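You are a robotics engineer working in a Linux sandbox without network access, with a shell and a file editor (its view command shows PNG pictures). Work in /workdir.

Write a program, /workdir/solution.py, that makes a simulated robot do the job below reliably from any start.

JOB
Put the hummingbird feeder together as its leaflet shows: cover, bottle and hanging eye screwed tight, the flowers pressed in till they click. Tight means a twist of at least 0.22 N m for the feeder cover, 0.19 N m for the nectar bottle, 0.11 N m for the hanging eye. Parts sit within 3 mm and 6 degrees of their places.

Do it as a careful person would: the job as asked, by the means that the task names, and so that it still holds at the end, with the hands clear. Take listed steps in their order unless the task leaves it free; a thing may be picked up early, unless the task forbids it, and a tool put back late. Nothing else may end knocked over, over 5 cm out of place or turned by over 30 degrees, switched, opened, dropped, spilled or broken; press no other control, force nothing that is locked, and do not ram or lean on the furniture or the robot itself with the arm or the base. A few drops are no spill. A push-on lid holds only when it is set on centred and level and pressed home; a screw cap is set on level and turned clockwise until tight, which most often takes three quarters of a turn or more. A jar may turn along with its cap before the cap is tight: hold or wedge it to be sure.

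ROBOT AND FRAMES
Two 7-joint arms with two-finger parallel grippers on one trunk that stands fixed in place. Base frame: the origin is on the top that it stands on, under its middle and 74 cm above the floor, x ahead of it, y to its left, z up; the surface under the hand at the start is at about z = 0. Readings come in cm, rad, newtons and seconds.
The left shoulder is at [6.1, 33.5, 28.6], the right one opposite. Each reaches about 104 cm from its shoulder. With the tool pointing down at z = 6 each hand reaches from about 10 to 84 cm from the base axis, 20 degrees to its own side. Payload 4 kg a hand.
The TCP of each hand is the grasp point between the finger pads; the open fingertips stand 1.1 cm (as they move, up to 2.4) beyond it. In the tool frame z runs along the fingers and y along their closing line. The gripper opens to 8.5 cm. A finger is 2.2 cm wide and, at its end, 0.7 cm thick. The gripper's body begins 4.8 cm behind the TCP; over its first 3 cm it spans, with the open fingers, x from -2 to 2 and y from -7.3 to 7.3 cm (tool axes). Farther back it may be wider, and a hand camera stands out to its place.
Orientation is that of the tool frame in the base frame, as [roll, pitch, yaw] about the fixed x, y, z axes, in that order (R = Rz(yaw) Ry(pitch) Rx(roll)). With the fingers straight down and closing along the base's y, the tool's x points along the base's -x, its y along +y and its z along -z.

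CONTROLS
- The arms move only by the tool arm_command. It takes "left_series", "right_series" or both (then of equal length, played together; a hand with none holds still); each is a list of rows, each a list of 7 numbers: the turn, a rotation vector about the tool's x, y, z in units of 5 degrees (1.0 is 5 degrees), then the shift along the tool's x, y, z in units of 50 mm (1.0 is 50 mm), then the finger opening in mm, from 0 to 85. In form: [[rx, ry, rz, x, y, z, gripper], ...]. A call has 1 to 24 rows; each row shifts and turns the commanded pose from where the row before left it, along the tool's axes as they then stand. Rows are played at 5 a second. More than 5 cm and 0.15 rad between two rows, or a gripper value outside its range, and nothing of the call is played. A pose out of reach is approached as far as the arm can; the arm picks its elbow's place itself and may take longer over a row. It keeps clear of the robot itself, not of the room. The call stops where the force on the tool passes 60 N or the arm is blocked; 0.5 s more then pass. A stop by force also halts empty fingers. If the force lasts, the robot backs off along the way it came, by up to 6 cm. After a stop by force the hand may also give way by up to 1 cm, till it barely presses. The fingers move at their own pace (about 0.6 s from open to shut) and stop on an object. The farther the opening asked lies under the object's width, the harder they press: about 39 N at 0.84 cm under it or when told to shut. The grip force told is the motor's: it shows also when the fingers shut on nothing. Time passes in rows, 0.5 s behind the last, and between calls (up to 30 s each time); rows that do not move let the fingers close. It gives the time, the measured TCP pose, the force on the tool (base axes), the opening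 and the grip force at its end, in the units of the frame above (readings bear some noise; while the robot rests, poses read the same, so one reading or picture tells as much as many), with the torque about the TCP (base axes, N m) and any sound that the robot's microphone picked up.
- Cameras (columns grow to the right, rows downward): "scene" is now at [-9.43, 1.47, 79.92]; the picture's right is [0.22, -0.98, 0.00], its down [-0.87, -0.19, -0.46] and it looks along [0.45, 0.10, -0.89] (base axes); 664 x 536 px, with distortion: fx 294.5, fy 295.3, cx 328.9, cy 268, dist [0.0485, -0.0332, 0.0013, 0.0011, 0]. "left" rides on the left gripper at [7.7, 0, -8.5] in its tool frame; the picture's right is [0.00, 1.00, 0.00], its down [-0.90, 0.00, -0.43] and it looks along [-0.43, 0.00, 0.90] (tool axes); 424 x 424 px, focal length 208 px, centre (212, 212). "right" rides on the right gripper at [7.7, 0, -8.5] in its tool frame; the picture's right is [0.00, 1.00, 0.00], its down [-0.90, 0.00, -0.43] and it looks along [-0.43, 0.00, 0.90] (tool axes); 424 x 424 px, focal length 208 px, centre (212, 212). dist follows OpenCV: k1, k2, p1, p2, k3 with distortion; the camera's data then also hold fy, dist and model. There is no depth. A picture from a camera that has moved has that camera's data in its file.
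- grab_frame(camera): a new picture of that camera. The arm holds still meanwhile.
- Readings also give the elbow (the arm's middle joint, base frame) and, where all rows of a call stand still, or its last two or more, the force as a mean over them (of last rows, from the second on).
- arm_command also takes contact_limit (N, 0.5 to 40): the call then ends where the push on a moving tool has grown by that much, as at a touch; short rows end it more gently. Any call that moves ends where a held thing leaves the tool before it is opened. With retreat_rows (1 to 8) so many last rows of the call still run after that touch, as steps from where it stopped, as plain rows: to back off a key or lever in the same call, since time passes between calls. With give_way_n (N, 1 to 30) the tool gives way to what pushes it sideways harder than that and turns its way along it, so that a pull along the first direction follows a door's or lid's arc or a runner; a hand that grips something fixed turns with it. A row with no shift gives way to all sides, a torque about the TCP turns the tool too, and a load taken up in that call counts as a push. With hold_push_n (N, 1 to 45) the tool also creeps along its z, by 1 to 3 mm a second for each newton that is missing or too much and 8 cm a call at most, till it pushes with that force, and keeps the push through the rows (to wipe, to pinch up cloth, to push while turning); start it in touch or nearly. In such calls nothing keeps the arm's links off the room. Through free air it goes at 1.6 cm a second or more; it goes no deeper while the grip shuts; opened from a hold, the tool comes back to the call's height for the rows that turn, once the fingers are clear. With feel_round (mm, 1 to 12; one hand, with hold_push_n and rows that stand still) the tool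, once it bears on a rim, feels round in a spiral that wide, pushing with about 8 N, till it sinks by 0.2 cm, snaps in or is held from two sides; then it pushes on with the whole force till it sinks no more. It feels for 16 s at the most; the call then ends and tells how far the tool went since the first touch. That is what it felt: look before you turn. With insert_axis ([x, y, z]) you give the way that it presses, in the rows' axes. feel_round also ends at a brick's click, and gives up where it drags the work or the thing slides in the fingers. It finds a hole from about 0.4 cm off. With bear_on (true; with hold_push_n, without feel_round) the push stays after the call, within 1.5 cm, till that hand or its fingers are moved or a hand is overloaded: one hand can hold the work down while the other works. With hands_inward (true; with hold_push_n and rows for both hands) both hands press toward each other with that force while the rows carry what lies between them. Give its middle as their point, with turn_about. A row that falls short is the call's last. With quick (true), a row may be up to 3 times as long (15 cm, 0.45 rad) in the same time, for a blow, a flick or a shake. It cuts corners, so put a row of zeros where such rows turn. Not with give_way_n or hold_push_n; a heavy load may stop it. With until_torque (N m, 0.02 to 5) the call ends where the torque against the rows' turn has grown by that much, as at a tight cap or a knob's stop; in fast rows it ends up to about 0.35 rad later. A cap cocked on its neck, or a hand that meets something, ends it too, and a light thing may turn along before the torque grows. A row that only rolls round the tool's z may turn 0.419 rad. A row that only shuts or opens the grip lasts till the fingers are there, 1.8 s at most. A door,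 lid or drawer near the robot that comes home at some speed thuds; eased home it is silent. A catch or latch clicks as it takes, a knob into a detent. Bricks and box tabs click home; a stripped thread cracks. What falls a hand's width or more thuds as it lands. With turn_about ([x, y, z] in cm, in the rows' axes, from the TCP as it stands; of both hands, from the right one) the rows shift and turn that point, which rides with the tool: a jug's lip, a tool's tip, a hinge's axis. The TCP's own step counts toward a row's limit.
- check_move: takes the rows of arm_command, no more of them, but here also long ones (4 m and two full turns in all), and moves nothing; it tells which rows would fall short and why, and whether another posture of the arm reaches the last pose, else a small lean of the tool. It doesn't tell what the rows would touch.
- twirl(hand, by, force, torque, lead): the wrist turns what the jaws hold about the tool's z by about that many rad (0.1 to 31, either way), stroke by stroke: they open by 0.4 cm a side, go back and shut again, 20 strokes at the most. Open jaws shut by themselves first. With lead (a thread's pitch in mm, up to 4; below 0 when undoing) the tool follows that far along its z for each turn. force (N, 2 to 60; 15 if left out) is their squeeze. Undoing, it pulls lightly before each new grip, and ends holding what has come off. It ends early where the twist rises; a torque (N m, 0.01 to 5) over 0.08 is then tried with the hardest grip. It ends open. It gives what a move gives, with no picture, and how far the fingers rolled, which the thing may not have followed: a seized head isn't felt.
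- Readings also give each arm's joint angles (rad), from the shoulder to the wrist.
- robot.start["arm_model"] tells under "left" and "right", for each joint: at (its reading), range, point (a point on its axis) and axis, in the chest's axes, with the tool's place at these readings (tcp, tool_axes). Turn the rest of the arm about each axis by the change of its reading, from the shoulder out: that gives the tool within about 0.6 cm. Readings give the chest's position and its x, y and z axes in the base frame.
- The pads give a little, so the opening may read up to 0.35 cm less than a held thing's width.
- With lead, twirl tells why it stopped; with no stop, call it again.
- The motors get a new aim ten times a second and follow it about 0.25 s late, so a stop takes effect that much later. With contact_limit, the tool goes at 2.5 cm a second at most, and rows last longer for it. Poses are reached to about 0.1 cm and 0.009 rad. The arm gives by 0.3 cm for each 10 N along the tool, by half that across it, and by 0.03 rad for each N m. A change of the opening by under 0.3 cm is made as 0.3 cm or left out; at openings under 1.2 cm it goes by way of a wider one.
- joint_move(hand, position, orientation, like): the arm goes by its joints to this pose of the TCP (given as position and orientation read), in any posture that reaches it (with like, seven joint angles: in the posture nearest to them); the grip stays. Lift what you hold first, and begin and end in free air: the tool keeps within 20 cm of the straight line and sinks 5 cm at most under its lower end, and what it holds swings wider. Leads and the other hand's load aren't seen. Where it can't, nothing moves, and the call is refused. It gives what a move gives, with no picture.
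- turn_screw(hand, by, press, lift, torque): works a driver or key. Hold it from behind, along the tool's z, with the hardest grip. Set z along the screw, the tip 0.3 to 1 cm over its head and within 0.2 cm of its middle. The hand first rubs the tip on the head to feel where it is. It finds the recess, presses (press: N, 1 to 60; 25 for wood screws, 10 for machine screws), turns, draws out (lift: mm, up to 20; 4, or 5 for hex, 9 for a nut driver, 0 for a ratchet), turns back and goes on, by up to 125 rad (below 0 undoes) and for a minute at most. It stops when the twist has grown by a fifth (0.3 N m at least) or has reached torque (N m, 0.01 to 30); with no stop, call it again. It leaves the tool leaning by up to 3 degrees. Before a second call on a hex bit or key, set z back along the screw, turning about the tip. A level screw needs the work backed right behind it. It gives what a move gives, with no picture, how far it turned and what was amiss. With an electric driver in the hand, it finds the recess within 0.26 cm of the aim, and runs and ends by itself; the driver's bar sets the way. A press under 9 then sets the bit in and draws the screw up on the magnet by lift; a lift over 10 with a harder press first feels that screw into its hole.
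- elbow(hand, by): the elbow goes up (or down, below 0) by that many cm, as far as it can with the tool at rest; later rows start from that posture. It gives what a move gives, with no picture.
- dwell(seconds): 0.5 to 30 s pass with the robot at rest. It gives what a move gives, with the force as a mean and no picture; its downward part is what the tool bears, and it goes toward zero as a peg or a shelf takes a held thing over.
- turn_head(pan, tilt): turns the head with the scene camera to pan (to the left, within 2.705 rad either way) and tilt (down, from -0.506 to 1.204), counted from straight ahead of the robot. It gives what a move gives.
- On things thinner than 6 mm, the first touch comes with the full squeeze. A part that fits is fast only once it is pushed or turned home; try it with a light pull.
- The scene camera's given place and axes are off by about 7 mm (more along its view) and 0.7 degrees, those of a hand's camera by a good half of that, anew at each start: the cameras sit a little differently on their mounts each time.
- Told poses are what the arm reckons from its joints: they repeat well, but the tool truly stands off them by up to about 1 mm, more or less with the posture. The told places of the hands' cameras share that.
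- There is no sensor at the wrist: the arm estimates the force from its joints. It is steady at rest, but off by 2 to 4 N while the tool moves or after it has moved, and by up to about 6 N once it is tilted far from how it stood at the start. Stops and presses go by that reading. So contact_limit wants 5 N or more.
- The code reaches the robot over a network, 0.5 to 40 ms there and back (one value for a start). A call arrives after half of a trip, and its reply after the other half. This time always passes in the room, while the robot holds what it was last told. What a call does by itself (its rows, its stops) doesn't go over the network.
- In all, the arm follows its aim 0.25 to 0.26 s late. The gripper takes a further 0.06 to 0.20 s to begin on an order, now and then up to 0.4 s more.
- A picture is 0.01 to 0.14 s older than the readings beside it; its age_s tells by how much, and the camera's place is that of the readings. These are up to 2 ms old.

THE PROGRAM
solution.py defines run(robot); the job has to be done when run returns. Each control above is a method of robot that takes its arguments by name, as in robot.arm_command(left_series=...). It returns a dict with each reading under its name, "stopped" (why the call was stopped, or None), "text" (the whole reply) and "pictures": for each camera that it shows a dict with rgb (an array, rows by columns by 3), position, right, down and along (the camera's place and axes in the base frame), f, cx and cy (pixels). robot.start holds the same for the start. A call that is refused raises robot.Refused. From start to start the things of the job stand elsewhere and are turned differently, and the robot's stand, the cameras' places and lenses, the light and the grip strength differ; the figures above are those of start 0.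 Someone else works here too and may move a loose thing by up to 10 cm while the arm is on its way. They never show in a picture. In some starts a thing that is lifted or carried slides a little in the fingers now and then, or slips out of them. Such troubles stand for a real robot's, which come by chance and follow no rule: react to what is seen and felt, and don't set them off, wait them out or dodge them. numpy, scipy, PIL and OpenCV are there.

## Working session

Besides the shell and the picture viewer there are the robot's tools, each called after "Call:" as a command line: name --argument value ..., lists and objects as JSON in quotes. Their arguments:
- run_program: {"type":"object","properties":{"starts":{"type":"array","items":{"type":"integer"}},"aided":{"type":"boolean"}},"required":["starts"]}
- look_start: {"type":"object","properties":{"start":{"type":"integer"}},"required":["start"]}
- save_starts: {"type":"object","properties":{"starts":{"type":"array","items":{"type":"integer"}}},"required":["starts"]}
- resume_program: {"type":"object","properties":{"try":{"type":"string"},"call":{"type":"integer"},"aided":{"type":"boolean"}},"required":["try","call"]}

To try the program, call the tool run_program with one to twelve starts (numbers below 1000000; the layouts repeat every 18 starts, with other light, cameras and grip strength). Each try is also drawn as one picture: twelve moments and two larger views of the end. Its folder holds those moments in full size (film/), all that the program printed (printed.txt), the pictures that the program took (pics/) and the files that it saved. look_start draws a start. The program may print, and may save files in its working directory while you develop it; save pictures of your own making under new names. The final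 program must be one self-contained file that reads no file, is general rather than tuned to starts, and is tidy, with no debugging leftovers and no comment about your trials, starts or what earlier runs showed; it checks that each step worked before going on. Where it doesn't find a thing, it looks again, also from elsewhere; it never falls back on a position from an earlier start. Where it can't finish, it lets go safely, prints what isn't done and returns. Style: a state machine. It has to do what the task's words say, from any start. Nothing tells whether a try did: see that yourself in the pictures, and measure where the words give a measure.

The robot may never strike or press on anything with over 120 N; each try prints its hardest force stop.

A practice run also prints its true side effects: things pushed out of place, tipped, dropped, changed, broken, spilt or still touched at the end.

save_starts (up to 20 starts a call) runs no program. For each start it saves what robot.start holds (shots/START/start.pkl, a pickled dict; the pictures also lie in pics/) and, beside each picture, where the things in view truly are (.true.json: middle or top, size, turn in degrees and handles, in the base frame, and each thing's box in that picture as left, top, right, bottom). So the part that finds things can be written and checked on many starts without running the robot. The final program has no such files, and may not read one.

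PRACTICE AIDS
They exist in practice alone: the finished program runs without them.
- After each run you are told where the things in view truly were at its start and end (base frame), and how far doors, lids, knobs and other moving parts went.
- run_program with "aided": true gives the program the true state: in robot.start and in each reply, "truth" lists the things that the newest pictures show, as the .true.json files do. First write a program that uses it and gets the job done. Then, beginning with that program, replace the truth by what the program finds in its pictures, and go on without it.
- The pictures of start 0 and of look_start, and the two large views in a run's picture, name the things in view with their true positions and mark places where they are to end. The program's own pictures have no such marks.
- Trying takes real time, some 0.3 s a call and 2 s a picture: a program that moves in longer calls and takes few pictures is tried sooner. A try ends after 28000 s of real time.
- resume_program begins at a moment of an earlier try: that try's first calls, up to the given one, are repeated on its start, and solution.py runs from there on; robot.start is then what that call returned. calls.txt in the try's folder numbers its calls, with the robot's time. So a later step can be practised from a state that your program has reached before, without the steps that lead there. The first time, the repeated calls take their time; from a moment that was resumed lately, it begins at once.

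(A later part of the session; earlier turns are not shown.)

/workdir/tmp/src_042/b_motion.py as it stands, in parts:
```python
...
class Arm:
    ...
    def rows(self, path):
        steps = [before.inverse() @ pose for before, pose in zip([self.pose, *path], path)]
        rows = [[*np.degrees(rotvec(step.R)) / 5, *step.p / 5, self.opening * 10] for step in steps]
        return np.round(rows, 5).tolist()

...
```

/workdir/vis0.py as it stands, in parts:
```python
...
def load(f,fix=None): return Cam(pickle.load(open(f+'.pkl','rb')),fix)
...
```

Call:
run_program --starts '[144,145,146,147,148,149,150,151,152,153,154,155]'

```text
start 144: the program ran to its end; ended at 960 s after 665 calls; force stops 0; side effects: none; picture: runs/043_start144/film.png
truly, at the start (base frame, cm): perch ring middle [42.5, 44.5, 1.4], turned -90.0 degrees; ant moat middle [47.3, -1.5, 2.0], turned 89.0 degrees; feeder cover middle [16.9, -7.0, 2.4], turned 166.0 degrees; feeding flower middle [22.2, 33.2, 2.1], turned -132.0 degrees; feeding flower middle [18.4, 26.5, 1.2], turned 133.0 degrees; feeding flower middle [25.8, 7.5, 2.1], turned -103.0 degrees; feeding flower middle [22.7, 38.8, 2.1], turned 60.0 degrees; nectar bottle middle [47.4, -9.0, 9.3], turned -90.0 degrees; hanging eye middle [33.9, 2.9, 1.6], turned 44.0 degrees; orange t-shirt middle [41.9, 68.2, 3.8], its own corners (two of the hem, then the upper outer ends) [[40.4, 66.2, 0.5], [41.2, 71.3, 0.6], [38.4, 76.6, 0.5], [47.0, 63.6, 0.5]], the middle of its top edge [41.5, 70.8, 7.4], 18% lying open; wash basket middle [36.9, 69.0, 2.8], turned -90.0 degrees; teal board middle [35.9, 21.0, 1.3], turned -90.0 degrees; nectar basin middle [31.4, 23.5, 2.6], turned -90.0 degrees; hummingbird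 feeder leaflet middle [63.3, 21.0, 13.3], turned -90.0 degrees; citrus press middle [90.0, 34.0, 27.5], turned 0.0 degrees; folded teal t-shirt middle [44.0, -26.3, 3.1], turned -89.0 degrees
truly, at the end (base frame, cm): perch ring middle [31.0, 23.8, 2.0], turned -108.0 degrees; ant moat middle [31.0, 23.9, 19.1], turned 94.0 degrees; feeder cover middle [31.1, 23.9, 5.0], turned -81.0 degrees; feeding flower middle [26.8, 23.2, 4.7], turned -177.0 degrees; feeding flower middle [30.4, 19.6, 4.7], turned 124.0 degrees; feeding flower middle [29.1, 27.7, 4.7], turned -155.0 degrees; feeding flower middle [34.1, 26.9, 4.7], turned -164.0 degrees; feeding flower middle [34.9, 21.9, 4.7], turned 122.0 degrees; nectar bottle middle [31.1, 23.9, 13.1], turned 85.0 degrees; hanging eye middle [31.0, 23.8, 22.6], turned 71.0 degrees; dryer ball middle [24.7, 64.5, 3.2], turned -90.0 degrees; orange t-shirt middle [41.9, 68.2, 3.8], its own corners (two of the hem, then the upper outer ends) [[40.4, 66.2, 0.5], [41.2, 71.3, 0.6], [38.4, 76.6, 0.5], [47.0, 63.6, 0.5]], the middle of its top edge [41.5, 70.8, 7.4], 18% lying open; wash basket middle [36.9, 69.0, 2.8], turned -90.0 degrees
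step: look the table over
step: put the perch ring over the basin
step: set the cover on
step: screw the cover tight
step: press the flowers in
step: press the flowers in
step: press the flowers in
step: press the flowers in
step: press the flowers in
step: set the bottle in
step: screw the bottle tight
step: put the ant moat over the stud
setback: the part slipped out of the fingers
step: recover
step: look the table over
step: put the ant moat over the stud
step: set the hanging eye on
step: screw the hanging eye tight
step: check the feeder
the feeder is put together

start 145: the program ran to its end; ended at 1030 s after 682 calls; force stops 0; side effects: none; picture: runs/043_start145/film.png
truly, at the start (base frame, cm): perch ring middle [42.5, 44.5, 1.4], turned -90.0 degrees; ant moat middle [35.9, 11.8, 2.0], turned -20.0 degrees; feeder cover middle [23.3, 2.8, 2.6], turned -172.0 degrees; feeding flower middle [27.9, 50.4, 2.1], turned -11.0 degrees; feeding flower middle [23.0, 47.8, 2.1], turned 141.0 degrees; feeding flower middle [16.7, 35.4, 1.2], turned -107.0 degrees; feeding flower middle [22.3, 39.4, 2.1], turned 149.0 degrees; feeding flower middle [25.6, 55.3, 2.1], turned 179.0 degrees; nectar bottle middle [58.4, -5.5, 2.8], turned 35.0 degrees; hanging eye middle [46.7, -1.9, 1.6], turned 162.0 degrees; orange t-shirt middle [41.9, 68.2, 3.8], its own corners (two of the hem, then the upper outer ends) [[40.4, 66.2, 0.5], [41.2, 71.3, 0.6], [38.4, 76.6, 0.5], [47.0, 63.6, 0.5]], the middle of its top edge [41.5, 70.8, 7.4], 18% lying open; teal board middle [35.9, 21.0, 1.3], turned -90.0 degrees; nectar basin middle [31.4, 23.5, 2.6], turned -90.0 degrees; dryer ball middle [24.7, 64.5, 3.2], turned -90.0 degrees; wash basket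 middle [36.9, 69.0, 2.8], turned -90.0 degrees; hummingbird feeder leaflet middle [63.3, 21.0, 13.3], turned -90.0 degrees
truly, at the end (base frame, cm): perch ring middle [31.2, 23.5, 2.0], turned -120.0 degrees; ant moat middle [31.3, 23.6, 19.1], turned -24.0 degrees; feeder cover middle [31.3, 23.5, 5.0], turned -171.0 degrees; feeding flower middle [29.3, 19.7, 4.7], turned 68.0 degrees; feeding flower middle [30.6, 27.8, 4.7], turned 154.0 degrees; feeding flower middle [27.0, 24.2, 4.7], turned -116.0 degrees; feeding flower middle [34.3, 20.5, 4.7], turned 144.0 degrees; feeding flower middle [35.1, 25.5, 4.7], turned 95.0 degrees; nectar bottle middle [31.3, 23.5, 13.1], turned 144.0 degrees; hanging eye middle [31.3, 23.5, 22.6], turned -180.0 degrees; dryer ball middle [24.7, 64.5, 3.2], turned -90.0 degrees; orange t-shirt middle [41.9, 68.2, 3.8], its own corners (two of the hem, then the upper outer ends) [[40.4, 66.2, 0.5], [41.2, 71.3, 0.6], [38.4, 76.6, 0.5], [47.0, 63.6, 0.5]], the middle of its top edge [41.5, 70.8, 7.4], 18% lying open; wash basket middle [36.9, 69.0, 2.8], turned -90.0 degrees
step: look the table over
step: put the perch ring over the basin
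step: set the cover on
step: screw the cover tight
step: press the flowers in
step: press the flowers in
step: press the flowers in
step: press the flowers in
step: press the flowers in
step: set the bottle in
setback: no way to put the nectar bottle down
step: recover
step: look the table over
step: set the bottle in
step: screw the bottle tight
step: put the ant moat over the stud
step: set the hanging eye on
step: screw the hanging eye tight
step: check the feeder
the feeder is put together

start 146: the program ran to its end; ended at 1000 s after 720 calls; force stops 0; side effects: none; picture: runs/043_start146/film.png
truly, at the start (base frame, cm): perch ring middle [42.5, 44.5, 1.4], turned -90.0 degrees; ant moat middle [34.3, 8.8, 2.0], turned 91.0 degrees; feeder cover middle [21.2, -4.0, 2.6], turned 80.0 degrees; feeding flower middle [24.0, 43.8, 2.1], turned -4.0 degrees; feeding flower middle [29.9, 51.7, 2.1], turned -177.0 degrees; feeding flower middle [17.4, 14.0, 1.2], turned -44.0 degrees; feeding flower middle [22.1, 21.7, 2.1], turned 177.0 degrees; nectar bottle middle [50.5, -1.6, 3.7], turned 73.0 degrees; hanging eye middle [40.6, -11.3, 1.6], turned -164.0 degrees; orange t-shirt middle [41.9, 68.2, 3.8], its own corners (two of the hem, then the upper outer ends) [[40.4, 66.2, 0.5], [41.2, 71.3, 0.6], [38.4, 76.6, 0.5], [47.0, 63.6, 0.5]], the middle of its top edge [41.5, 70.8, 7.4], 18% lying open; teal board middle [35.9, 21.0, 1.3], turned -90.0 degrees; nectar basin middle [31.4, 23.5, 2.6], turned -90.0 degrees; wash basket middle [36.9, 69.0, 2.8], turned -90.0 degrees; dryer ball middle [24.7, 64.5, 3.2], turned -90.0 degrees; hummingbird feeder leaflet middle [63.3, 21.0, 13.3], turned -90.0 degrees; folded teal t-shirt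 middle [44.0, -26.3, 3.1], turned -89.0 degrees
truly, at the end (base frame, cm): perch ring middle [31.6, 24.0, 2.0], turned -124.0 degrees; ant moat middle [31.6, 24.1, 19.1], turned 91.0 degrees; feeder cover middle [31.6, 24.0, 5.0], turned 75.0 degrees; feeding flower middle [34.0, 27.6, 4.7], turned 8.0 degrees; feeding flower middle [35.8, 22.9, 4.7], turned -161.0 degrees; feeding flower middle [27.6, 22.5, 4.7], turned -45.0 degrees; feeding flower middle [28.9, 27.4, 4.7], turned 117.0 degrees; feeding flower middle [31.9, 19.7, 4.7], turned 172.0 degrees; nectar bottle middle [31.6, 24.0, 13.1], turned -71.0 degrees; hanging eye middle [31.7, 24.0, 22.6], turned 166.0 degrees; dryer ball middle [24.7, 64.5, 3.2], turned -90.0 degrees; orange t-shirt middle [41.9, 68.2, 3.8], its own corners (two of the hem, then the upper outer ends) [[40.4, 66.2, 0.5], [41.2, 71.3, 0.6], [38.4, 76.6, 0.5], [47.0, 63.6, 0.5]], the middle of its top edge [41.5, 70.8, 7.4], 18% lying open; wash basket middle [36.9, 69.0, 2.8], turned -90.0 degrees
step: look the table over
step: put the perch ring over the basin
step: set the cover on
step: screw the cover tight
step: press the flowers in
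step: press the flowers in
step: press the flowers in
step: press the flowers in
step: press the flowers in
step: set the bottle in
step: screw the bottle tight
step: put the ant moat over the stud
step: set the hanging eye on
step: screw the hanging eye tight
step: check the feeder
the feeder is put together

start 147: the program ran to its end; ended at 1028 s after 691 calls; force stops 0; side effects: none; picture: runs/043_start147/film.png
truly, at the start (base frame, cm): perch ring middle [37.5, 29.5, 1.4], turned -90.0 degrees; ant moat middle [33.9, -17.2, 2.0], turned -90.0 degrees; feeder cover middle [15.9, -15.4, 2.6], turned 106.0 degrees; feeding flower middle [17.4, 39.6, 2.1], turned -176.0 degrees; feeding flower middle [18.3, 18.8, 2.1], turned -110.0 degrees; feeding flower middle [12.1, 23.2, 1.2], turned -98.0 degrees; feeding flower middle [12.3, 10.8, 1.2], turned 173.0 degrees; feeding flower middle [23.7, -4.7, 2.1], turned -96.0 degrees; nectar bottle middle [41.5, -19.3, 3.8], turned -6.0 degrees; hanging eye middle [33.7, -22.6, 1.6], turned 3.0 degrees; hummingbird feeder leaflet middle [58.3, 6.0, 13.3], turned -90.0 degrees; orange t-shirt middle [36.9, 53.2, 3.8], its own corners (two of the hem, then the upper outer ends) [[35.4, 51.2, 0.5], [36.2, 56.3, 0.6], [33.4, 61.6, 0.5], [42.0, 48.6, 0.5]], the middle of its top edge [36.5, 55.8, 7.4], 18% lying open; teal board middle [30.9, 6.0, 1.3], turned -90.0 degrees; wash basket middle [31.9, 54.0, 2.8], turned -90.0 degrees; nectar basin middle [26.4, 8.5, 2.6], turned -90.0 degrees; citrus press middle [85.0, 19.0, 27.5], turned 0.0 degrees
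truly, at the end (base frame, cm): perch ring middle [26.5, 8.8, 2.0], turned -56.0 degrees; ant moat middle [26.4, 8.8, 19.1], turned -103.0 degrees; feeder cover middle [26.4, 8.8, 5.0], turned 96.0 degrees; feeding flower middle [28.2, 4.9, 4.7], turned -160.0 degrees; feeding flower middle [27.3, 13.0, 4.7], turned -148.0 degrees; feeding flower middle [22.7, 11.0, 4.7], turned 156.0 degrees; feeding flower middle [23.3, 5.9, 4.7], turned -140.0 degrees; nectar bottle middle [26.4, 8.8, 13.1], turned -147.0 degrees; hanging eye middle [26.4, 8.8, 22.6], turned -85.0 degrees; orange t-shirt middle [36.9, 53.2, 3.8], its own corners (two of the hem, then the upper outer ends) [[35.4, 51.2, 0.5], [36.2, 56.3, 0.6], [33.4, 61.6, 0.5], [42.0, 48.6, 0.5]], the middle of its top edge [36.5, 55.8, 7.4], 18% lying open; wash basket middle [31.9, 54.0, 2.8], turned -90.0 degrees; wooden tray middle [19.0, -38.0, 1.6], turned -90.0 degrees; folded teal t-shirt middle [39.0, -41.3, 3.1], turned -89.0 degrees; folded blue t-shirt middle [38.8, -41.0, 1.0], turned -91.0 degrees
step: look the table over
step: put the perch ring over the basin
setback: the fingers shut to 0.0 cm at the perch ring
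step: recover
step: look the table over
step: put the perch ring over the basin
step: set the cover on
step: screw the cover tight
step: press the flowers in
step: press the flowers in
step: press the flowers in
step: press the flowers in
step: press the flowers in
step: set the bottle in
step: screw the bottle tight
step: put the ant moat over the stud
step: set the hanging eye on
step: screw the hanging eye tight
step: check the feeder
the feeder is put together

start 148: the program ran to its end; ended at 1167 s after 782 calls; force stops 0; side effects: none; picture: runs/043_start148/film.png
truly, at the start (base frame, cm): perch ring middle [42.5, 29.5, 1.4], turned -90.0 degrees; ant moat middle [38.9, -17.2, 2.0], turned -90.0 degrees; feeder cover middle [20.6, -21.5, 2.6], turned -33.0 degrees; feeding flower middle [19.8, 23.3, 2.1], turned 99.0 degrees; feeding flower middle [25.6, -0.3, 2.1], turned 0.0 degrees; feeding flower middle [27.3, 36.7, 2.1], turned 55.0 degrees; feeding flower middle [25.6, 21.8, 2.1], turned -58.0 degrees; feeding flower middle [19.5, 38.3, 2.1], turned -89.0 degrees; nectar bottle middle [47.4, -24.0, 9.3], turned -90.0 degrees; hanging eye middle [47.7, -16.2, 1.6], turned -124.0 degrees; nectar basin middle [31.4, 8.5, 2.6], turned -90.0 degrees; hummingbird feeder leaflet middle [63.3, 6.0, 13.3], turned -90.0 degrees; teal board middle [35.9, 6.0, 1.3], turned -90.0 degrees; folded teal t-shirt middle [44.0, -41.3, 3.1], turned -89.0 degrees; folded blue t-shirt middle [43.8, -41.0, 1.0], turned -91.0 degrees; wooden tray middle [24.0, -38.0, 1.6], turned -90.0 degrees
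truly, at the end (base frame, cm): perch ring middle [31.4, 9.0, 2.0], turned -173.0 degrees; ant moat middle [31.4, 9.1, 19.1], turned -112.0 degrees; feeder cover middle [31.4, 9.1, 5.0], turned -35.0 degrees; feeding flower middle [27.3, 10.3, 4.7], turned 96.0 degrees; feeding flower middle [28.9, 5.5, 4.7], turned -8.0 degrees; feeding flower middle [34.0, 5.6, 4.7], turned 124.0 degrees; feeding flower middle [31.4, 13.3, 4.7], turned -55.0 degrees; feeding flower middle [35.5, 10.4, 4.7], turned -105.0 degrees; nectar bottle middle [31.4, 9.1, 13.1], turned 49.0 degrees; hanging eye middle [31.4, 9.1, 22.6], turned -62.0 degrees; dryer ball middle [24.7, 49.5, 3.2], turned -90.0 degrees; wash basket middle [36.9, 54.0, 2.8], turned -90.0 degrees; orange t-shirt middle [41.9, 53.2, 3.8], its own corners (two of the hem, then the upper outer ends) [[40.4, 51.2, 0.5], [41.2, 56.4, 0.6], [38.3, 61.6, 0.5], [47.0, 48.6, 0.5]], the middle of its top edge [41.5, 55.8, 7.4], 18% lying open; wooden tray middle [24.0, -38.0, 1.6], turned -90.0 degrees; folded teal t-shirt middle [44.0, -41.3, 3.1], turned -89.0 degrees; folded blue t-shirt middle [43.8, -41.0, 1.0], turned -91.0 degrees
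step: look the table over
step: put the perch ring over the basin
step: set the cover on
step: screw the cover tight
step: press the flowers in
setback: the flower is not where it was
step: recover
step: look the table over
step: press the flowers in
step: press the flowers in
step: press the flowers in
step: press the flowers in
step: press the flowers in
step: set the bottle in
step: screw the bottle tight
step: put the ant moat over the stud
setback: the part slipped out of the fingers
step: recover
step: look the table over
step: put the ant moat over the stud
step: set the hanging eye on
step: screw the hanging eye tight
step: check the feeder
the feeder is put together

start 149: the program ran to its end; ended at 1066 s after 722 calls; force stops 0; side effects: none; picture: runs/043_start149/film.png
truly, at the start (base frame, cm): perch ring middle [37.5, 29.5, 1.4], turned -90.0 degrees; ant moat middle [33.9, -17.2, 2.0], turned -90.0 degrees; feeder cover middle [22.0, -14.0, 2.6], turned 84.0 degrees; feeding flower middle [16.2, 33.9, 2.1], turned -35.0 degrees; feeding flower middle [15.3, 22.6, 2.1], turned -85.0 degrees; feeding flower middle [17.1, 12.3, 2.1], turned -30.0 degrees; feeding flower middle [26.2, -2.2, 2.1], turned -100.0 degrees; feeding flower middle [13.4, 28.9, 1.2], turned -24.0 degrees; nectar bottle middle [42.4, -24.0, 9.3], turned -90.0 degrees; hanging eye middle [48.7, -18.7, 1.1], turned -108.0 degrees; hummingbird feeder leaflet middle [58.3, 6.0, 13.3], turned -90.0 degrees; orange t-shirt middle [36.9, 53.2, 3.8], its own corners (two of the hem, then the upper outer ends) [[35.4, 51.2, 0.5], [36.2, 56.3, 0.6], [33.4, 61.6, 0.5], [42.0, 48.6, 0.5]], the middle of its top edge [36.5, 55.8, 7.4], 18% lying open;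 wash basket middle [31.9, 54.0, 2.8], turned -90.0 degrees; teal board middle [30.9, 6.0, 1.3], turned -90.0 degrees; nectar basin middle [26.4, 8.5, 2.6], turned -90.0 degrees; citrus press middle [85.0, 19.0, 27.5], turned 0.0 degrees
truly, at the end (base frame, cm): perch ring middle [25.9, 9.0, 2.0], turned 178.0 degrees; ant moat middle [25.9, 9.0, 19.1], turned -92.0 degrees; feeder cover middle [25.9, 9.1, 5.0], turned 87.0 degrees; feeding flower middle [22.3, 6.7, 4.7], turned -19.0 degrees; feeding flower middle [22.6, 11.8, 4.7], turned -88.0 degrees; feeding flower middle [27.4, 13.1, 4.7], turned 0.0 degrees; feeding flower middle [27.0, 4.9, 4.7], turned -95.0 degrees; nectar bottle middle [25.9, 9.1, 13.1], turned 97.0 degrees; hanging eye middle [25.9, 9.1, 22.6], turned -87.0 degrees; dryer ball middle [19.7, 49.5, 3.2], turned -90.0 degrees; orange t-shirt middle [36.9, 53.2, 3.8], its own corners (two of the hem, then the upper outer ends) [[35.4, 51.2, 0.5], [36.2, 56.3, 0.6], [33.4, 61.6, 0.5], [42.0, 48.6, 0.5]], the middle of its top edge [36.5, 55.8, 7.4], 18% lying open; wash basket middle [31.9, 54.0, 2.8], turned -90.0 degrees; folded teal t-shirt middle [39.0, -41.3, 3.1], turned -89.0 degrees; wooden tray middle [19.0, -38.0, 1.6], turned -90.0 degrees; folded blue t-shirt middle [38.8, -41.0, 1.0], turned -91.0 degrees
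step: look the table over
step: put the perch ring over the basin
step: set the cover on
step: screw the cover tight
step: press the flowers in
step: press the flowers in
step: press the flowers in
step: press the flowers in
step: press the flowers in
step: set the bottle in
step: screw the bottle tight
step: put the ant moat over the stud
step: set the hanging eye on
step: screw the hanging eye tight
step: check the feeder
the feeder is put together

start 150: the program ran to its end; ended at 911 s after 622 calls; force stops 0; side effects: none; picture: runs/043_start150/film.png
truly, at the start (base frame, cm): perch ring middle [37.5, 29.5, 1.4], turned -90.0 degrees; ant moat middle [30.6, -17.5, 2.0], turned -124.0 degrees; feeder cover middle [15.5, -9.7, 2.6], turned -157.0 degrees; feeding flower middle [18.2, 32.1, 2.1], turned -45.0 degrees; feeding flower middle [15.0, 37.4, 2.1], turned -35.0 degrees; feeding flower middle [13.3, 30.5, 1.2], turned 66.0 degrees; feeding flower middle [13.3, 11.7, 1.2], turned -131.0 degrees; feeding flower middle [17.9, 20.5, 2.1], turned 69.0 degrees; nectar bottle middle [42.4, -24.0, 9.3], turned -90.0 degrees; hanging eye middle [40.7, -18.9, 1.6], turned 12.0 degrees; orange t-shirt middle [36.9, 53.2, 3.8], its own corners (two of the hem, then the upper outer ends) [[35.4, 51.2, 0.5], [36.2, 56.3, 0.6], [33.4, 61.6, 0.5], [42.0, 48.6, 0.5]], the middle of its top edge [36.5, 55.8, 7.4], 18% lying open; hummingbird feeder leaflet middle [58.3, 6.0, 13.3], turned -90.0 degrees; teal board middle [30.9, 6.0, 1.3], turned -90.0 degrees; nectar basin middle [26.4, 8.5, 2.6], turned -90.0 degrees; wash basket middle [31.9, 54.0, 2.8], turned -90.0 degrees; dryer ball middle [19.7, 49.5, 3.2], turned -90.0 degrees
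truly, at the end (base frame, cm): perch ring middle [26.3, 8.5, 2.0], turned -122.0 degrees; ant moat middle [26.3, 8.6, 19.1], turned -120.0 degrees; feeder cover middle [26.3, 8.6, 5.0], turned -153.0 degrees; feeding flower middle [24.3, 12.4, 4.7], turned -31.0 degrees; feeding flower middle [22.0, 7.9, 4.7], turned -11.0 degrees; feeding flower middle [30.1, 6.6, 4.7], turned 53.0 degrees; feeding flower middle [25.6, 4.3, 4.7], turned -156.0 degrees; feeding flower middle [29.3, 11.6, 4.7], turned 98.0 degrees; nectar bottle middle [26.3, 8.6, 13.1], turned 92.0 degrees; hanging eye middle [26.3, 8.6, 22.6], turned -88.0 degrees; orange t-shirt middle [36.9, 53.2, 3.8], its own corners (two of the hem, then the upper outer ends) [[35.4, 51.2, 0.5], [36.2, 56.3, 0.6], [33.4, 61.6, 0.5], [42.0, 48.6, 0.5]], the middle of its top edge [36.5, 55.8, 7.4], 18% lying open; wash basket middle [31.9, 54.0, 2.8], turned -90.0 degrees; folded teal t-shirt middle [39.0, -41.3, 3.1], turned -89.0 degrees; wooden tray middle [19.0, -38.0, 1.6], turned -90.0 degrees; folded blue t-shirt middle [38.8, -41.0, 1.0], turned -91.0 degrees
step: look the table over
step: put the perch ring over the basin
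step: set the cover on
step: screw the cover tight
step: press the flowers in
step: press the flowers in
step: press the flowers in
step: press the flowers in
step: press the flowers in
step: set the bottle in
step: screw the bottle tight
step: put the ant moat over the stud
step: set the hanging eye on
step: screw the hanging eye tight
step: check the feeder
the feeder is put together

start 151: the program ran to its end; ended at 1031 s after 675 calls; force stops 0; side effects: none; picture: runs/043_start151/film.png
truly, at the start (base frame, cm): perch ring middle [37.5, 29.5, 1.4], turned -90.0 degrees; ant moat middle [33.4, -18.8, 2.0], turned 89.0 degrees; feeder cover middle [19.8, -11.8, 2.6], turned -86.0 degrees; feeding flower middle [22.8, 25.3, 2.1], turned -46.0 degrees; feeding flower middle [19.1, 30.2, 2.1], turned -128.0 degrees; feeding flower middle [12.4, 12.5, 1.2], turned -172.0 degrees; feeding flower middle [17.7, 18.0, 2.1], turned -123.0 degrees; feeding flower middle [17.7, 35.9, 2.1], turned 89.0 degrees; nectar bottle middle [49.0, -22.3, 3.5], turned -67.0 degrees; hanging eye middle [40.0, -19.7, 1.6], turned 139.0 degrees; hummingbird feeder leaflet middle [58.3, 6.0, 13.3], turned -90.0 degrees; orange t-shirt middle [36.9, 53.2, 3.8], its own corners (two of the hem, then the upper outer ends) [[35.4, 51.2, 0.5], [36.2, 56.3, 0.6], [33.4, 61.6, 0.5], [42.0, 48.6, 0.5]], the middle of its top edge [36.5, 55.8, 7.4], 18% lying open; teal board middle [30.9, 6.0, 1.3], turned -90.0 degrees; nectar basin middle [26.4, 8.5, 2.6], turned -90.0 degrees; citrus press middle [85.0, 19.0, 27.5], turned 0.0 degrees; wash basket middle [31.9, 54.0, 2.8], turned -90.0 degrees
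truly, at the end (base frame, cm): perch ring middle [26.3, 9.3, 2.0], turned -49.0 degrees; ant moat middle [26.3, 9.3, 19.1], turned 63.0 degrees; feeder cover middle [26.3, 9.3, 5.0], turned -96.0 degrees; feeding flower middle [22.0, 9.7, 4.7], turned -120.0 degrees; feeding flower middle [24.6, 5.4, 4.7], turned -143.0 degrees; feeding flower middle [25.4, 13.5, 4.7], turned -148.0 degrees; feeding flower middle [29.5, 6.4, 4.7], turned 93.0 degrees; nectar bottle middle [26.3, 9.3, 13.1], turned 110.0 degrees; hanging eye middle [26.3, 9.3, 22.6], turned -78.0 degrees; orange t-shirt middle [36.9, 53.2, 3.8], its own corners (two of the hem, then the upper outer ends) [[35.4, 51.2, 0.5], [36.2, 56.3, 0.6], [33.4, 61.6, 0.5], [42.0, 48.6, 0.5]], the middle of its top edge [36.5, 55.8, 7.4], 18% lying open; wash basket middle [31.9, 54.0, 2.8], turned -90.0 degrees; folded teal t-shirt middle [39.0, -41.3, 3.1], turned -89.0 degrees; wooden tray middle [19.0, -38.0, 1.6], turned -90.0 degrees; folded blue t-shirt middle [38.8, -41.0, 1.0], turned -91.0 degrees
truly, parts that move: press lever turns from -85 (shut) to 13 (open) degrees: -85 at the start, -85 to -85 on the way, -85 at the end
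step: look the table over
step: put the perch ring over the basin
step: set the cover on
step: screw the cover tight
step: press the flowers in
step: press the flowers in
step: press the flowers in
step: press the flowers in
step: press the flowers in
step: set the bottle in
step: screw the bottle tight
step: put the ant moat over the stud
step: set the hanging eye on
step: screw the hanging eye tight
step: check the feeder
the feeder is put together

start 152: the program ran to its end; ended at 984 s after 651 calls; force stops 0; side effects: none; picture: runs/043_start152/film.png
truly, at the start (base frame, cm): perch ring middle [42.5, 44.5, 1.4], turned -90.0 degrees; ant moat middle [34.2, 5.4, 2.0], turned 156.0 degrees; feeder cover middle [22.5, 1.5, 2.6], turned 87.0 degrees; feeding flower middle [21.6, 33.7, 2.1], turned -148.0 degrees; feeding flower middle [26.7, 48.4, 2.1], turned 32.0 degrees; feeding flower middle [24.6, 54.0, 2.1], turned 62.0 degrees; feeding flower middle [17.1, 25.2, 1.2], turned -103.0 degrees; nectar bottle middle [47.4, -9.0, 9.3], turned -90.0 degrees; hanging eye middle [46.8, -1.0, 1.6], turned 71.0 degrees; orange t-shirt middle [41.9, 68.2, 3.8], its own corners (two of the hem, then the upper outer ends) [[40.4, 66.2, 0.5], [41.2, 71.3, 0.6], [38.4, 76.6, 0.5], [47.0, 63.6, 0.5]], the middle of its top edge [41.5, 70.8, 7.4], 18% lying open; teal board middle [35.9, 21.0, 1.3], turned -90.0 degrees; nectar basin middle [31.4, 23.5, 2.6], turned -90.0 degrees; wash basket middle [36.9, 69.0, 2.8], turned -90.0 degrees; folded teal t-shirt middle [44.0, -26.3, 3.1], turned -89.0 degrees; hummingbird feeder leaflet middle [63.3, 21.0, 13.3], turned -90.0 degrees; folded blue t-shirt middle [43.8, -26.0, 1.0], turned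 -91.0 degrees
truly, at the end (base frame, cm): perch ring middle [31.8, 23.8, 2.0], turned -117.0 degrees; ant moat middle [31.7, 23.7, 19.1], turned 161.0 degrees; feeder cover middle [31.7, 23.7, 5.0], turned 94.0 degrees; feeding flower middle [28.4, 21.0, 4.7], turned -150.0 degrees; feeding flower middle [36.0, 24.0, 4.7], turned 23.0 degrees; feeding flower middle [33.3, 19.7, 4.7], turned -155.0 degrees; feeding flower middle [28.1, 26.0, 4.7], turned 94.0 degrees; feeding flower middle [32.8, 27.9, 4.7], turned -102.0 degrees; nectar bottle middle [31.7, 23.7, 13.1], turned 91.0 degrees; hanging eye middle [31.7, 23.7, 22.6], turned 86.0 degrees; dryer ball middle [24.7, 64.5, 3.2], turned -90.0 degrees; orange t-shirt middle [41.9, 68.2, 3.8], its own corners (two of the hem, then the upper outer ends) [[40.4, 66.2, 0.5], [41.2, 71.3, 0.6], [38.4, 76.6, 0.5], [47.0, 63.6, 0.5]], the middle of its top edge [41.5, 70.8, 7.4], 18% lying open; wash basket middle [36.9, 69.0, 2.8], turned -90.0 degrees
step: look the table over
step: put the perch ring over the basin
step: set the cover on
step: screw the cover tight
step: press the flowers in
step: press the flowers in
step: press the flowers in
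step: press the flowers in
step: press the flowers in
step: set the bottle in
step: screw the bottle tight
step: put the ant moat over the stud
step: set the hanging eye on
step: screw the hanging eye tight
step: check the feeder
the feeder is put together

start 153: the program ran to its end; ended at 927 s after 631 calls; force stops 0; side effects: none; picture: runs/043_start153/film.png
truly, at the start (base frame, cm): perch ring middle [37.5, 29.5, 1.4], turned -90.0 degrees; ant moat middle [33.9, -17.2, 2.0], turned -90.0 degrees; feeder cover middle [21.0, -16.9, 2.6], turned 109.0 degrees; feeding flower middle [13.5, 26.4, 1.2], turned -144.0 degrees; feeding flower middle [18.0, 37.0, 2.1], turned 142.0 degrees; feeding flower middle [15.3, 12.4, 2.1], turned 134.0 degrees; feeding flower middle [26.2, -2.5, 2.1], turned -124.0 degrees; feeding flower middle [14.2, 18.9, 2.1], turned 60.0 degrees; nectar bottle middle [42.4, -24.0, 9.3], turned -90.0 degrees; hanging eye middle [41.2, -18.1, 1.6], turned 113.0 degrees; hummingbird feeder leaflet middle [58.3, 6.0, 13.3], turned -90.0 degrees; teal board middle [30.9, 6.0, 1.3], turned -90.0 degrees; nectar basin middle [26.4, 8.5, 2.6], turned -90.0 degrees; orange t-shirt middle [36.9, 53.2, 3.8], its own corners (two of the hem, then the upper outer ends) [[35.4, 51.2, 0.5], [36.2, 56.3, 0.6], [33.4, 61.6, 0.5], [42.0, 48.6, 0.5]], the middle of its top edge [36.5, 55.8, 7.4], 18% lying open; folded teal t-shirt middle [39.0, -41.3, 3.1], turned -89.0 degrees; juice glass middle [85.0, -7.0, 20.5], turned 180.0 degrees
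truly, at the end (base frame, cm): perch ring middle [26.3, 8.8, 2.0], turned 171.0 degrees; ant moat middle [26.4, 8.9, 19.1], turned -85.0 degrees; feeder cover middle [26.4, 8.8, 5.0], turned 108.0 degrees; feeding flower middle [22.3, 10.1, 4.7], turned -135.0 degrees; feeding flower middle [23.8, 5.3, 4.7], turned -156.0 degrees; feeding flower middle [28.9, 5.3, 4.7], turned 123.0 degrees; feeding flower middle [26.4, 13.1, 4.7], turned -137.0 degrees; nectar bottle middle [26.4, 8.8, 13.1], turned 89.0 degrees; hanging eye middle [26.4, 8.8, 22.6], turned -57.0 degrees; orange t-shirt middle [36.9, 53.2, 3.8], its own corners (two of the hem, then the upper outer ends) [[35.4, 51.2, 0.5], [36.2, 56.3, 0.6], [33.4, 61.6, 0.5], [42.0, 48.6, 0.5]], the middle of its top edge [36.5, 55.8, 7.4], 18% lying open; wash basket middle [31.9, 54.0, 2.8], turned -90.0 degrees; folded teal t-shirt middle [39.0, -41.3, 3.1], turned -89.0 degrees; wooden tray middle [19.0, -38.0, 1.6], turned -90.0 degrees; folded blue t-shirt middle [38.8, -41.0, 1.0], turned -91.0 degrees
truly, parts that move: press lever turns from -85 (shut) to 13 (open) degrees: -85 at the start, -85 to -85 on the way, -85 at the end
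step: look the table over
step: put the perch ring over the basin
step: set the cover on
step: screw the cover tight
step: press the flowers in
step: press the flowers in
step: press the flowers in
step: press the flowers in
step: press the flowers in
step: set the bottle in
step: screw the bottle tight
step: put the ant moat over the stud
step: set the hanging eye on
step: screw the hanging eye tight
step: check the feeder
the feeder is put together

start 154: the program ran to its end; ended at 1010 s after 682 calls; force stops 0; side effects: none; picture: runs/043_start154/film.png
truly, at the start (base frame, cm): perch ring middle [42.5, 47.1, 1.4], turned 179.0 degrees; ant moat middle [33.5, 6.6, 2.0], turned 116.0 degrees; feeder cover middle [19.2, -7.0, 2.6], turned -156.0 degrees; feeding flower middle [24.7, 47.5, 2.1], turned 1.0 degrees; feeding flower middle [21.7, 32.4, 2.1], turned -83.0 degrees; feeding flower middle [21.6, 37.2, 2.1], turned 150.0 degrees; feeding flower middle [20.5, 21.8, 2.1], turned 168.0 degrees; nectar bottle middle [52.6, -7.6, 3.8], turned 85.0 degrees; hanging eye middle [45.7, -6.0, 1.6], turned -92.0 degrees; orange t-shirt middle [41.9, 68.2, 3.8], its own corners (two of the hem, then the upper outer ends) [[40.4, 66.2, 0.5], [41.2, 71.3, 0.6], [38.4, 76.6, 0.5], [47.0, 63.6, 0.5]], the middle of its top edge [41.5, 70.8, 7.4], 18% lying open; wash basket middle [36.9, 69.0, 2.8], turned -90.0 degrees; dryer ball middle [24.7, 64.5, 3.2], turned -90.0 degrees; teal board middle [35.9, 21.0, 1.3], turned -90.0 degrees; nectar basin middle [31.4, 23.5, 2.6], turned -90.0 degrees; hummingbird feeder leaflet middle [63.3, 21.0, 13.3], turned -90.0 degrees; folded teal t-shirt middle [44.0, -26.3, 3.1], turned -89.0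 degrees
truly, at the end (base frame, cm): perch ring middle [31.1, 24.2, 2.0], turned 163.0 degrees; ant moat middle [31.1, 24.2, 19.1], turned 119.0 degrees; feeder cover middle [31.1, 24.2, 5.0], turned -154.0 degrees; feeding flower middle [34.1, 27.2, 4.7], turned -96.0 degrees; feeding flower middle [30.3, 19.9, 4.7], turned -106.0 degrees; feeding flower middle [34.9, 22.2, 4.7], turned 166.0 degrees; feeding flower middle [29.2, 28.0, 4.7], turned -13.0 degrees; feeding flower middle [26.8, 23.6, 4.7], turned 157.0 degrees; nectar bottle middle [31.1, 24.2, 13.1], turned -40.0 degrees; hanging eye middle [31.1, 24.2, 22.6], turned 72.0 degrees; dryer ball middle [24.7, 64.5, 3.2], turned -90.0 degrees; orange t-shirt middle [41.9, 68.2, 3.8], its own corners (two of the hem, then the upper outer ends) [[40.4, 66.2, 0.5], [41.2, 71.3, 0.6], [38.4, 76.6, 0.5], [47.0, 63.6, 0.5]], the middle of its top edge [41.5, 70.8, 7.4], 18% lying open; wash basket middle [36.9, 69.0, 2.8], turned -90.0 degrees
step: look the table over
step: put the perch ring over the basin
step: set the cover on
step: screw the cover tight
step: press the flowers in
step: press the flowers in
step: press the flowers in
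step: press the flowers in
step: press the flowers in
step: set the bottle in
step: screw the bottle tight
step: put the ant moat over the stud
step: set the hanging eye on
setback: the part slipped out of the fingers
step: recover
step: look the table over
step: set the hanging eye on
step: screw the hanging eye tight
step: check the feeder
the feeder is put together

start 155: the program ran to its end; ended at 1368 s after 859 calls; force stops 0; side effects: none; picture: runs/043_start155/film.png
truly, at the start (base frame, cm): perch ring middle [37.5, 29.5, 1.4], turned -90.0 degrees; ant moat middle [33.9, -17.2, 2.0], turned -90.0 degrees; feeder cover middle [22.5, -16.6, 2.6], turned -82.0 degrees; feeding flower middle [14.4, 9.1, 2.1], turned 167.0 degrees; feeding flower middle [15.7, 32.5, 2.1], turned 131.0 degrees; feeding flower middle [15.5, -4.9, 2.1], turned -60.0 degrees; feeding flower middle [12.2, 25.8, 1.2], turned -89.0 degrees; feeding flower middle [18.9, 39.3, 2.1], turned 133.0 degrees; nectar bottle middle [46.3, -18.8, 3.7], turned 74.0 degrees; hanging eye middle [48.8, -26.3, 0.9], turned -9.0 degrees; teal board middle [30.9, 6.0, 1.3], turned -90.0 degrees; hummingbird feeder leaflet middle [58.3, 6.0, 13.3], turned -90.0 degrees; nectar basin middle [26.4, 8.5, 2.6], turned -90.0 degrees; orange t-shirt middle [36.9, 53.2, 3.8], its own corners (two of the hem, then the upper outer ends) [[35.4, 51.2, 0.5], [36.2, 56.4, 0.6], [33.3, 61.6, 0.5], [42.0, 48.6, 0.5]], the middle of its top edge [36.5, 55.8, 7.4], 18% lying open; wash basket middle [31.9, 54.0, 2.8], turned -90.0 degrees; dryer ball middle [19.7, 49.5, 3.2], turned -90.0 degrees
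truly, at the end (base frame, cm): perch ring middle [26.5, 8.2, 2.0], turned 176.0 degrees; ant moat middle [26.5, 8.2, 19.1], turned -87.0 degrees; feeder cover middle [26.5, 8.2, 5.0], turned -74.0 degrees; feeding flower middle [30.6, 6.8, 4.7], turned -156.0 degrees; feeding flower middle [24.1, 11.8, 4.7], turned 143.0 degrees; feeding flower middle [26.4, 3.9, 4.7], turned -61.0 degrees; feeding flower middle [29.1, 11.6, 4.7], turned -113.0 degrees; feeding flower middle [22.4, 7.0, 4.7], turned -180.0 degrees; nectar bottle middle [26.5, 8.2, 13.1], turned 89.0 degrees; hanging eye middle [26.5, 8.2, 22.6], turned 175.0 degrees; dryer ball middle [19.7, 49.5, 3.2], turned -90.0 degrees; orange t-shirt middle [36.9, 53.2, 3.8], its own corners (two of the hem, then the upper outer ends) [[35.4, 51.2, 0.5], [36.2, 56.4, 0.6], [33.3, 61.6, 0.5], [42.0, 48.6, 0.5]], the middle of its top edge [36.5, 55.8, 7.4], 18% lying open; wash basket middle [31.9, 54.0, 2.8], turned -90.0 degrees; folded teal t-shirt middle [39.0, -41.3, 3.1], turned -89.0 degrees; wooden tray middle [19.0, -38.0, 1.6], turned -90.0 degrees; folded blue t-shirt middle [38.8, -41.0, 1.0], turned -91.0 degrees
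truly, parts that move: press lever turns from -85 (shut) to 13 (open) degrees: -85 at the start, -85 to -85 on the way, -85 at the end
step: look the table over
step: put the perch ring over the basin
step: set the cover on
step: screw the cover tight
step: press the flowers in
step: press the flowers in
step: press the flowers in
step: press the flowers in
step: press the flowers in
setback: the right arm did not arrive: None
step: recover
step: look the table over
step: press the flowers in
step: set the bottle in
step: screw the bottle tight
step: put the ant moat over the stud
step: set the hanging eye on
step: screw the hanging eye tight
step: check the feeder
the feeder is put together
```

```bash
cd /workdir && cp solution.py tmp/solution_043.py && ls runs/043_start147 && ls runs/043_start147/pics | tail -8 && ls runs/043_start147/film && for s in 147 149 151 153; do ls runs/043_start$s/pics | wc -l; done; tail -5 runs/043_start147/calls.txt
```

```text
calls.txt
film
film.png
pics
printed.txt
solution.py
728_right.json
728_right.png
731_right.json
731_right.png
734_right.json
734_right.png
739_right.json
739_right.png
00_0s.png
01_36s.png
02_78s.png
03_101s.png
04_165s.png
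05_242s.png
06_348s.png
07_481s.png
08_669s.png
09_784s.png
10_920s.png
11_1028s.png
190
202
176
170
687 1020.4 s arm_command
688 1021.5 s arm_command
689 1021.6 s check_move
690 1027.1 s arm_command
691 1028.4 s arm_command
```

View /workdir/runs/043_start147/film.png

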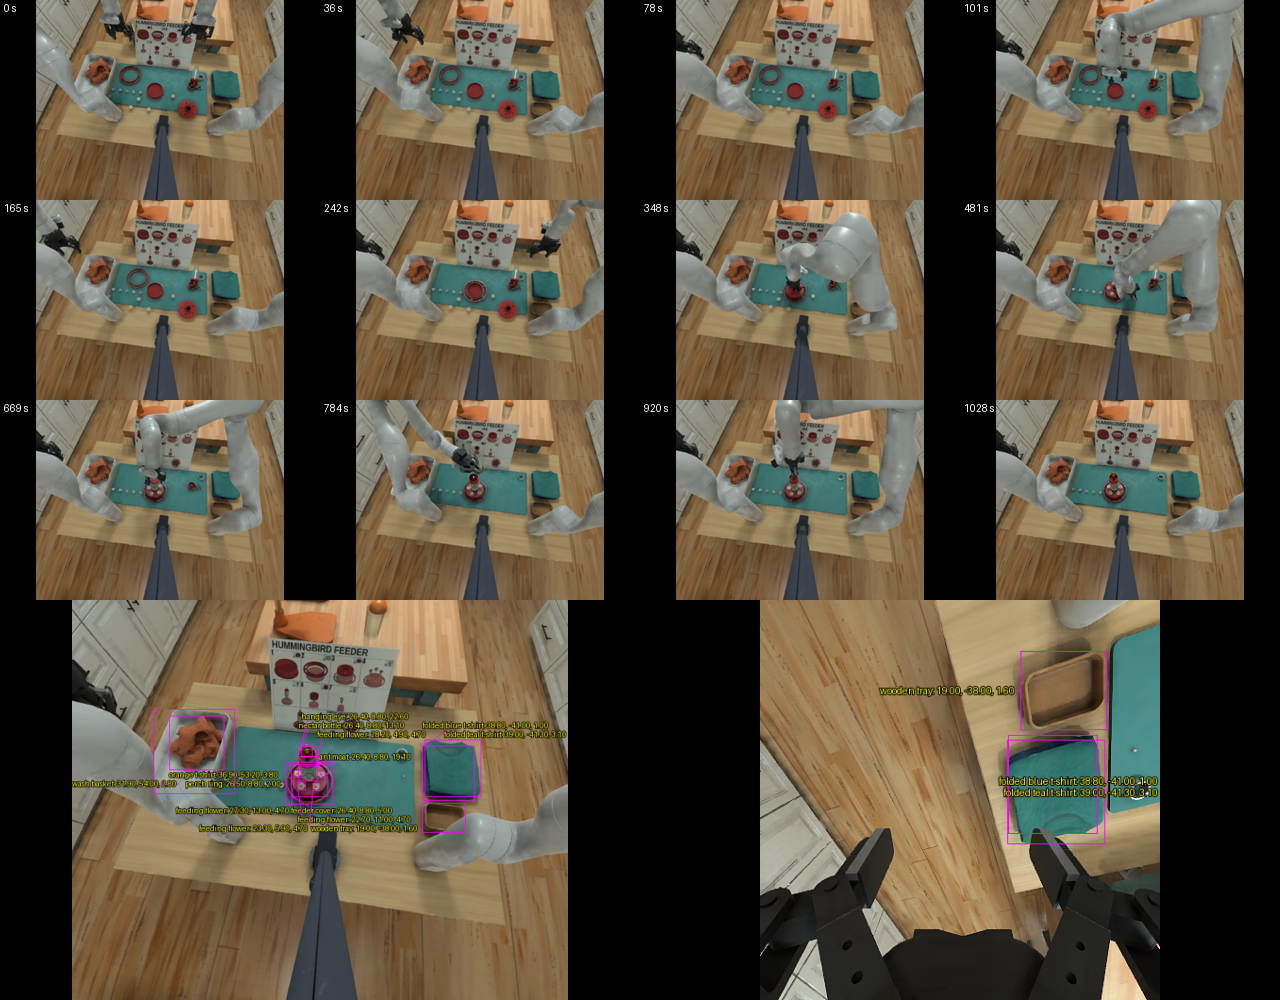

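```bash
cd /workdir && cat runs/043_start147/pics/739_right.json | head -c 900; echo; cat > u42.py <<'EOF'
import sys,glob,json,cv2,numpy as np
run=sys.argv[1]; rows=[]
for a in sys.argv[2:]:
    s,x,y=a.split(','); P=np.array([float(x),float(y),4.7+1.1])
    fs=sorted((f for f in glob.glob(f'runs/{run}_start{s}/pics/*.png') if 'scene' not in f),key=lambda f:int(f.split('/')[-1].split('_')[0]))[-4:]
    row=[]
    for f in fs:
        d=json.load(open(f[:-4]+'.json')); im=cv2.imread(f)
        R=np.array([d['right'],d['down'],d['along']]); l=R@(P-np.array(d['position'])); u=l[:2]/l[2]*d['f']+[d['cx'],d['cy']]
        big=cv2.copyMakeBorder(im,80,80,80,80,cv2.BORDER_CONSTANT); c=np.clip(u,0,423).astype(int)+80
        t=cv2.resize(big[c[1]-70:c[1]+70,c[0]-70:c[0]+70],(300,300),interpolation=cv2.INTER_CUBIC)
        cv2.circle(t,(150,150),34,(255,255,0),1); cv2.putText(t,s+' '+f.split('/')[-1][:-4],(4,16),0,.5,(0,255,255),1); row.append(t)
    rows.append(np.hstack(row))
cv2.imwrite('tmp/fifth.png',np.vstack(rows))
EOF
python3 - <<'EOF'
import numpy as np
# fifth hole = 5*centre - sum of the four listed flowers
for s,c,f in ((147,(26.4,8.8),[(28.2,4.9),(27.3,13.0),(22.7,11.0),(23.3,5.9)]),(149,(25.9,9.1),[(22.3,6.7),(22.6,11.8),(27.4,13.1),(27.0,4.9)]),(151,(26.3,9.3),[(22.0,9.7),(24.6,5.4),(25.4,13.5),(29.5,6.4)]),(153,(26.4,8.8),[(22.3,10.1),(23.8,5.3),(28.9,5.3),(26.4,13.1)])):
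    v=4*np.array(c)-np.sum(f,0); p=np.array(c)+4.3*v/np.linalg.norm(v); print(f'{s},{p[0]:.2f},{p[1]:.2f}',end=' ')
EOF
```

```text
{"position": [40.48, 5.42, 39.71], "right": [-0.2523, -0.9677, 0.0073], "down": [-0.6027, 0.1632, 0.7811], "along": [-0.7569, 0.1926, -0.6244], "f": 208.0, "cx": 212.0, "cy": 212.0, "age_s": 0.037}
147,30.68,9.22 149,30.20,9.00 151,30.00,11.50 153,30.48,10.16 
```

```bash
cd /workdir && python3 u42.py 043 147,30.68,9.22 149,30.20,9.00 151,30.00,11.50 153,30.48,10.16 && ls -la tmp/fifth.png
```

```text
-rw-r--r-- 1 agent agent 2142856 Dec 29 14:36 tmp/fifth.png
```

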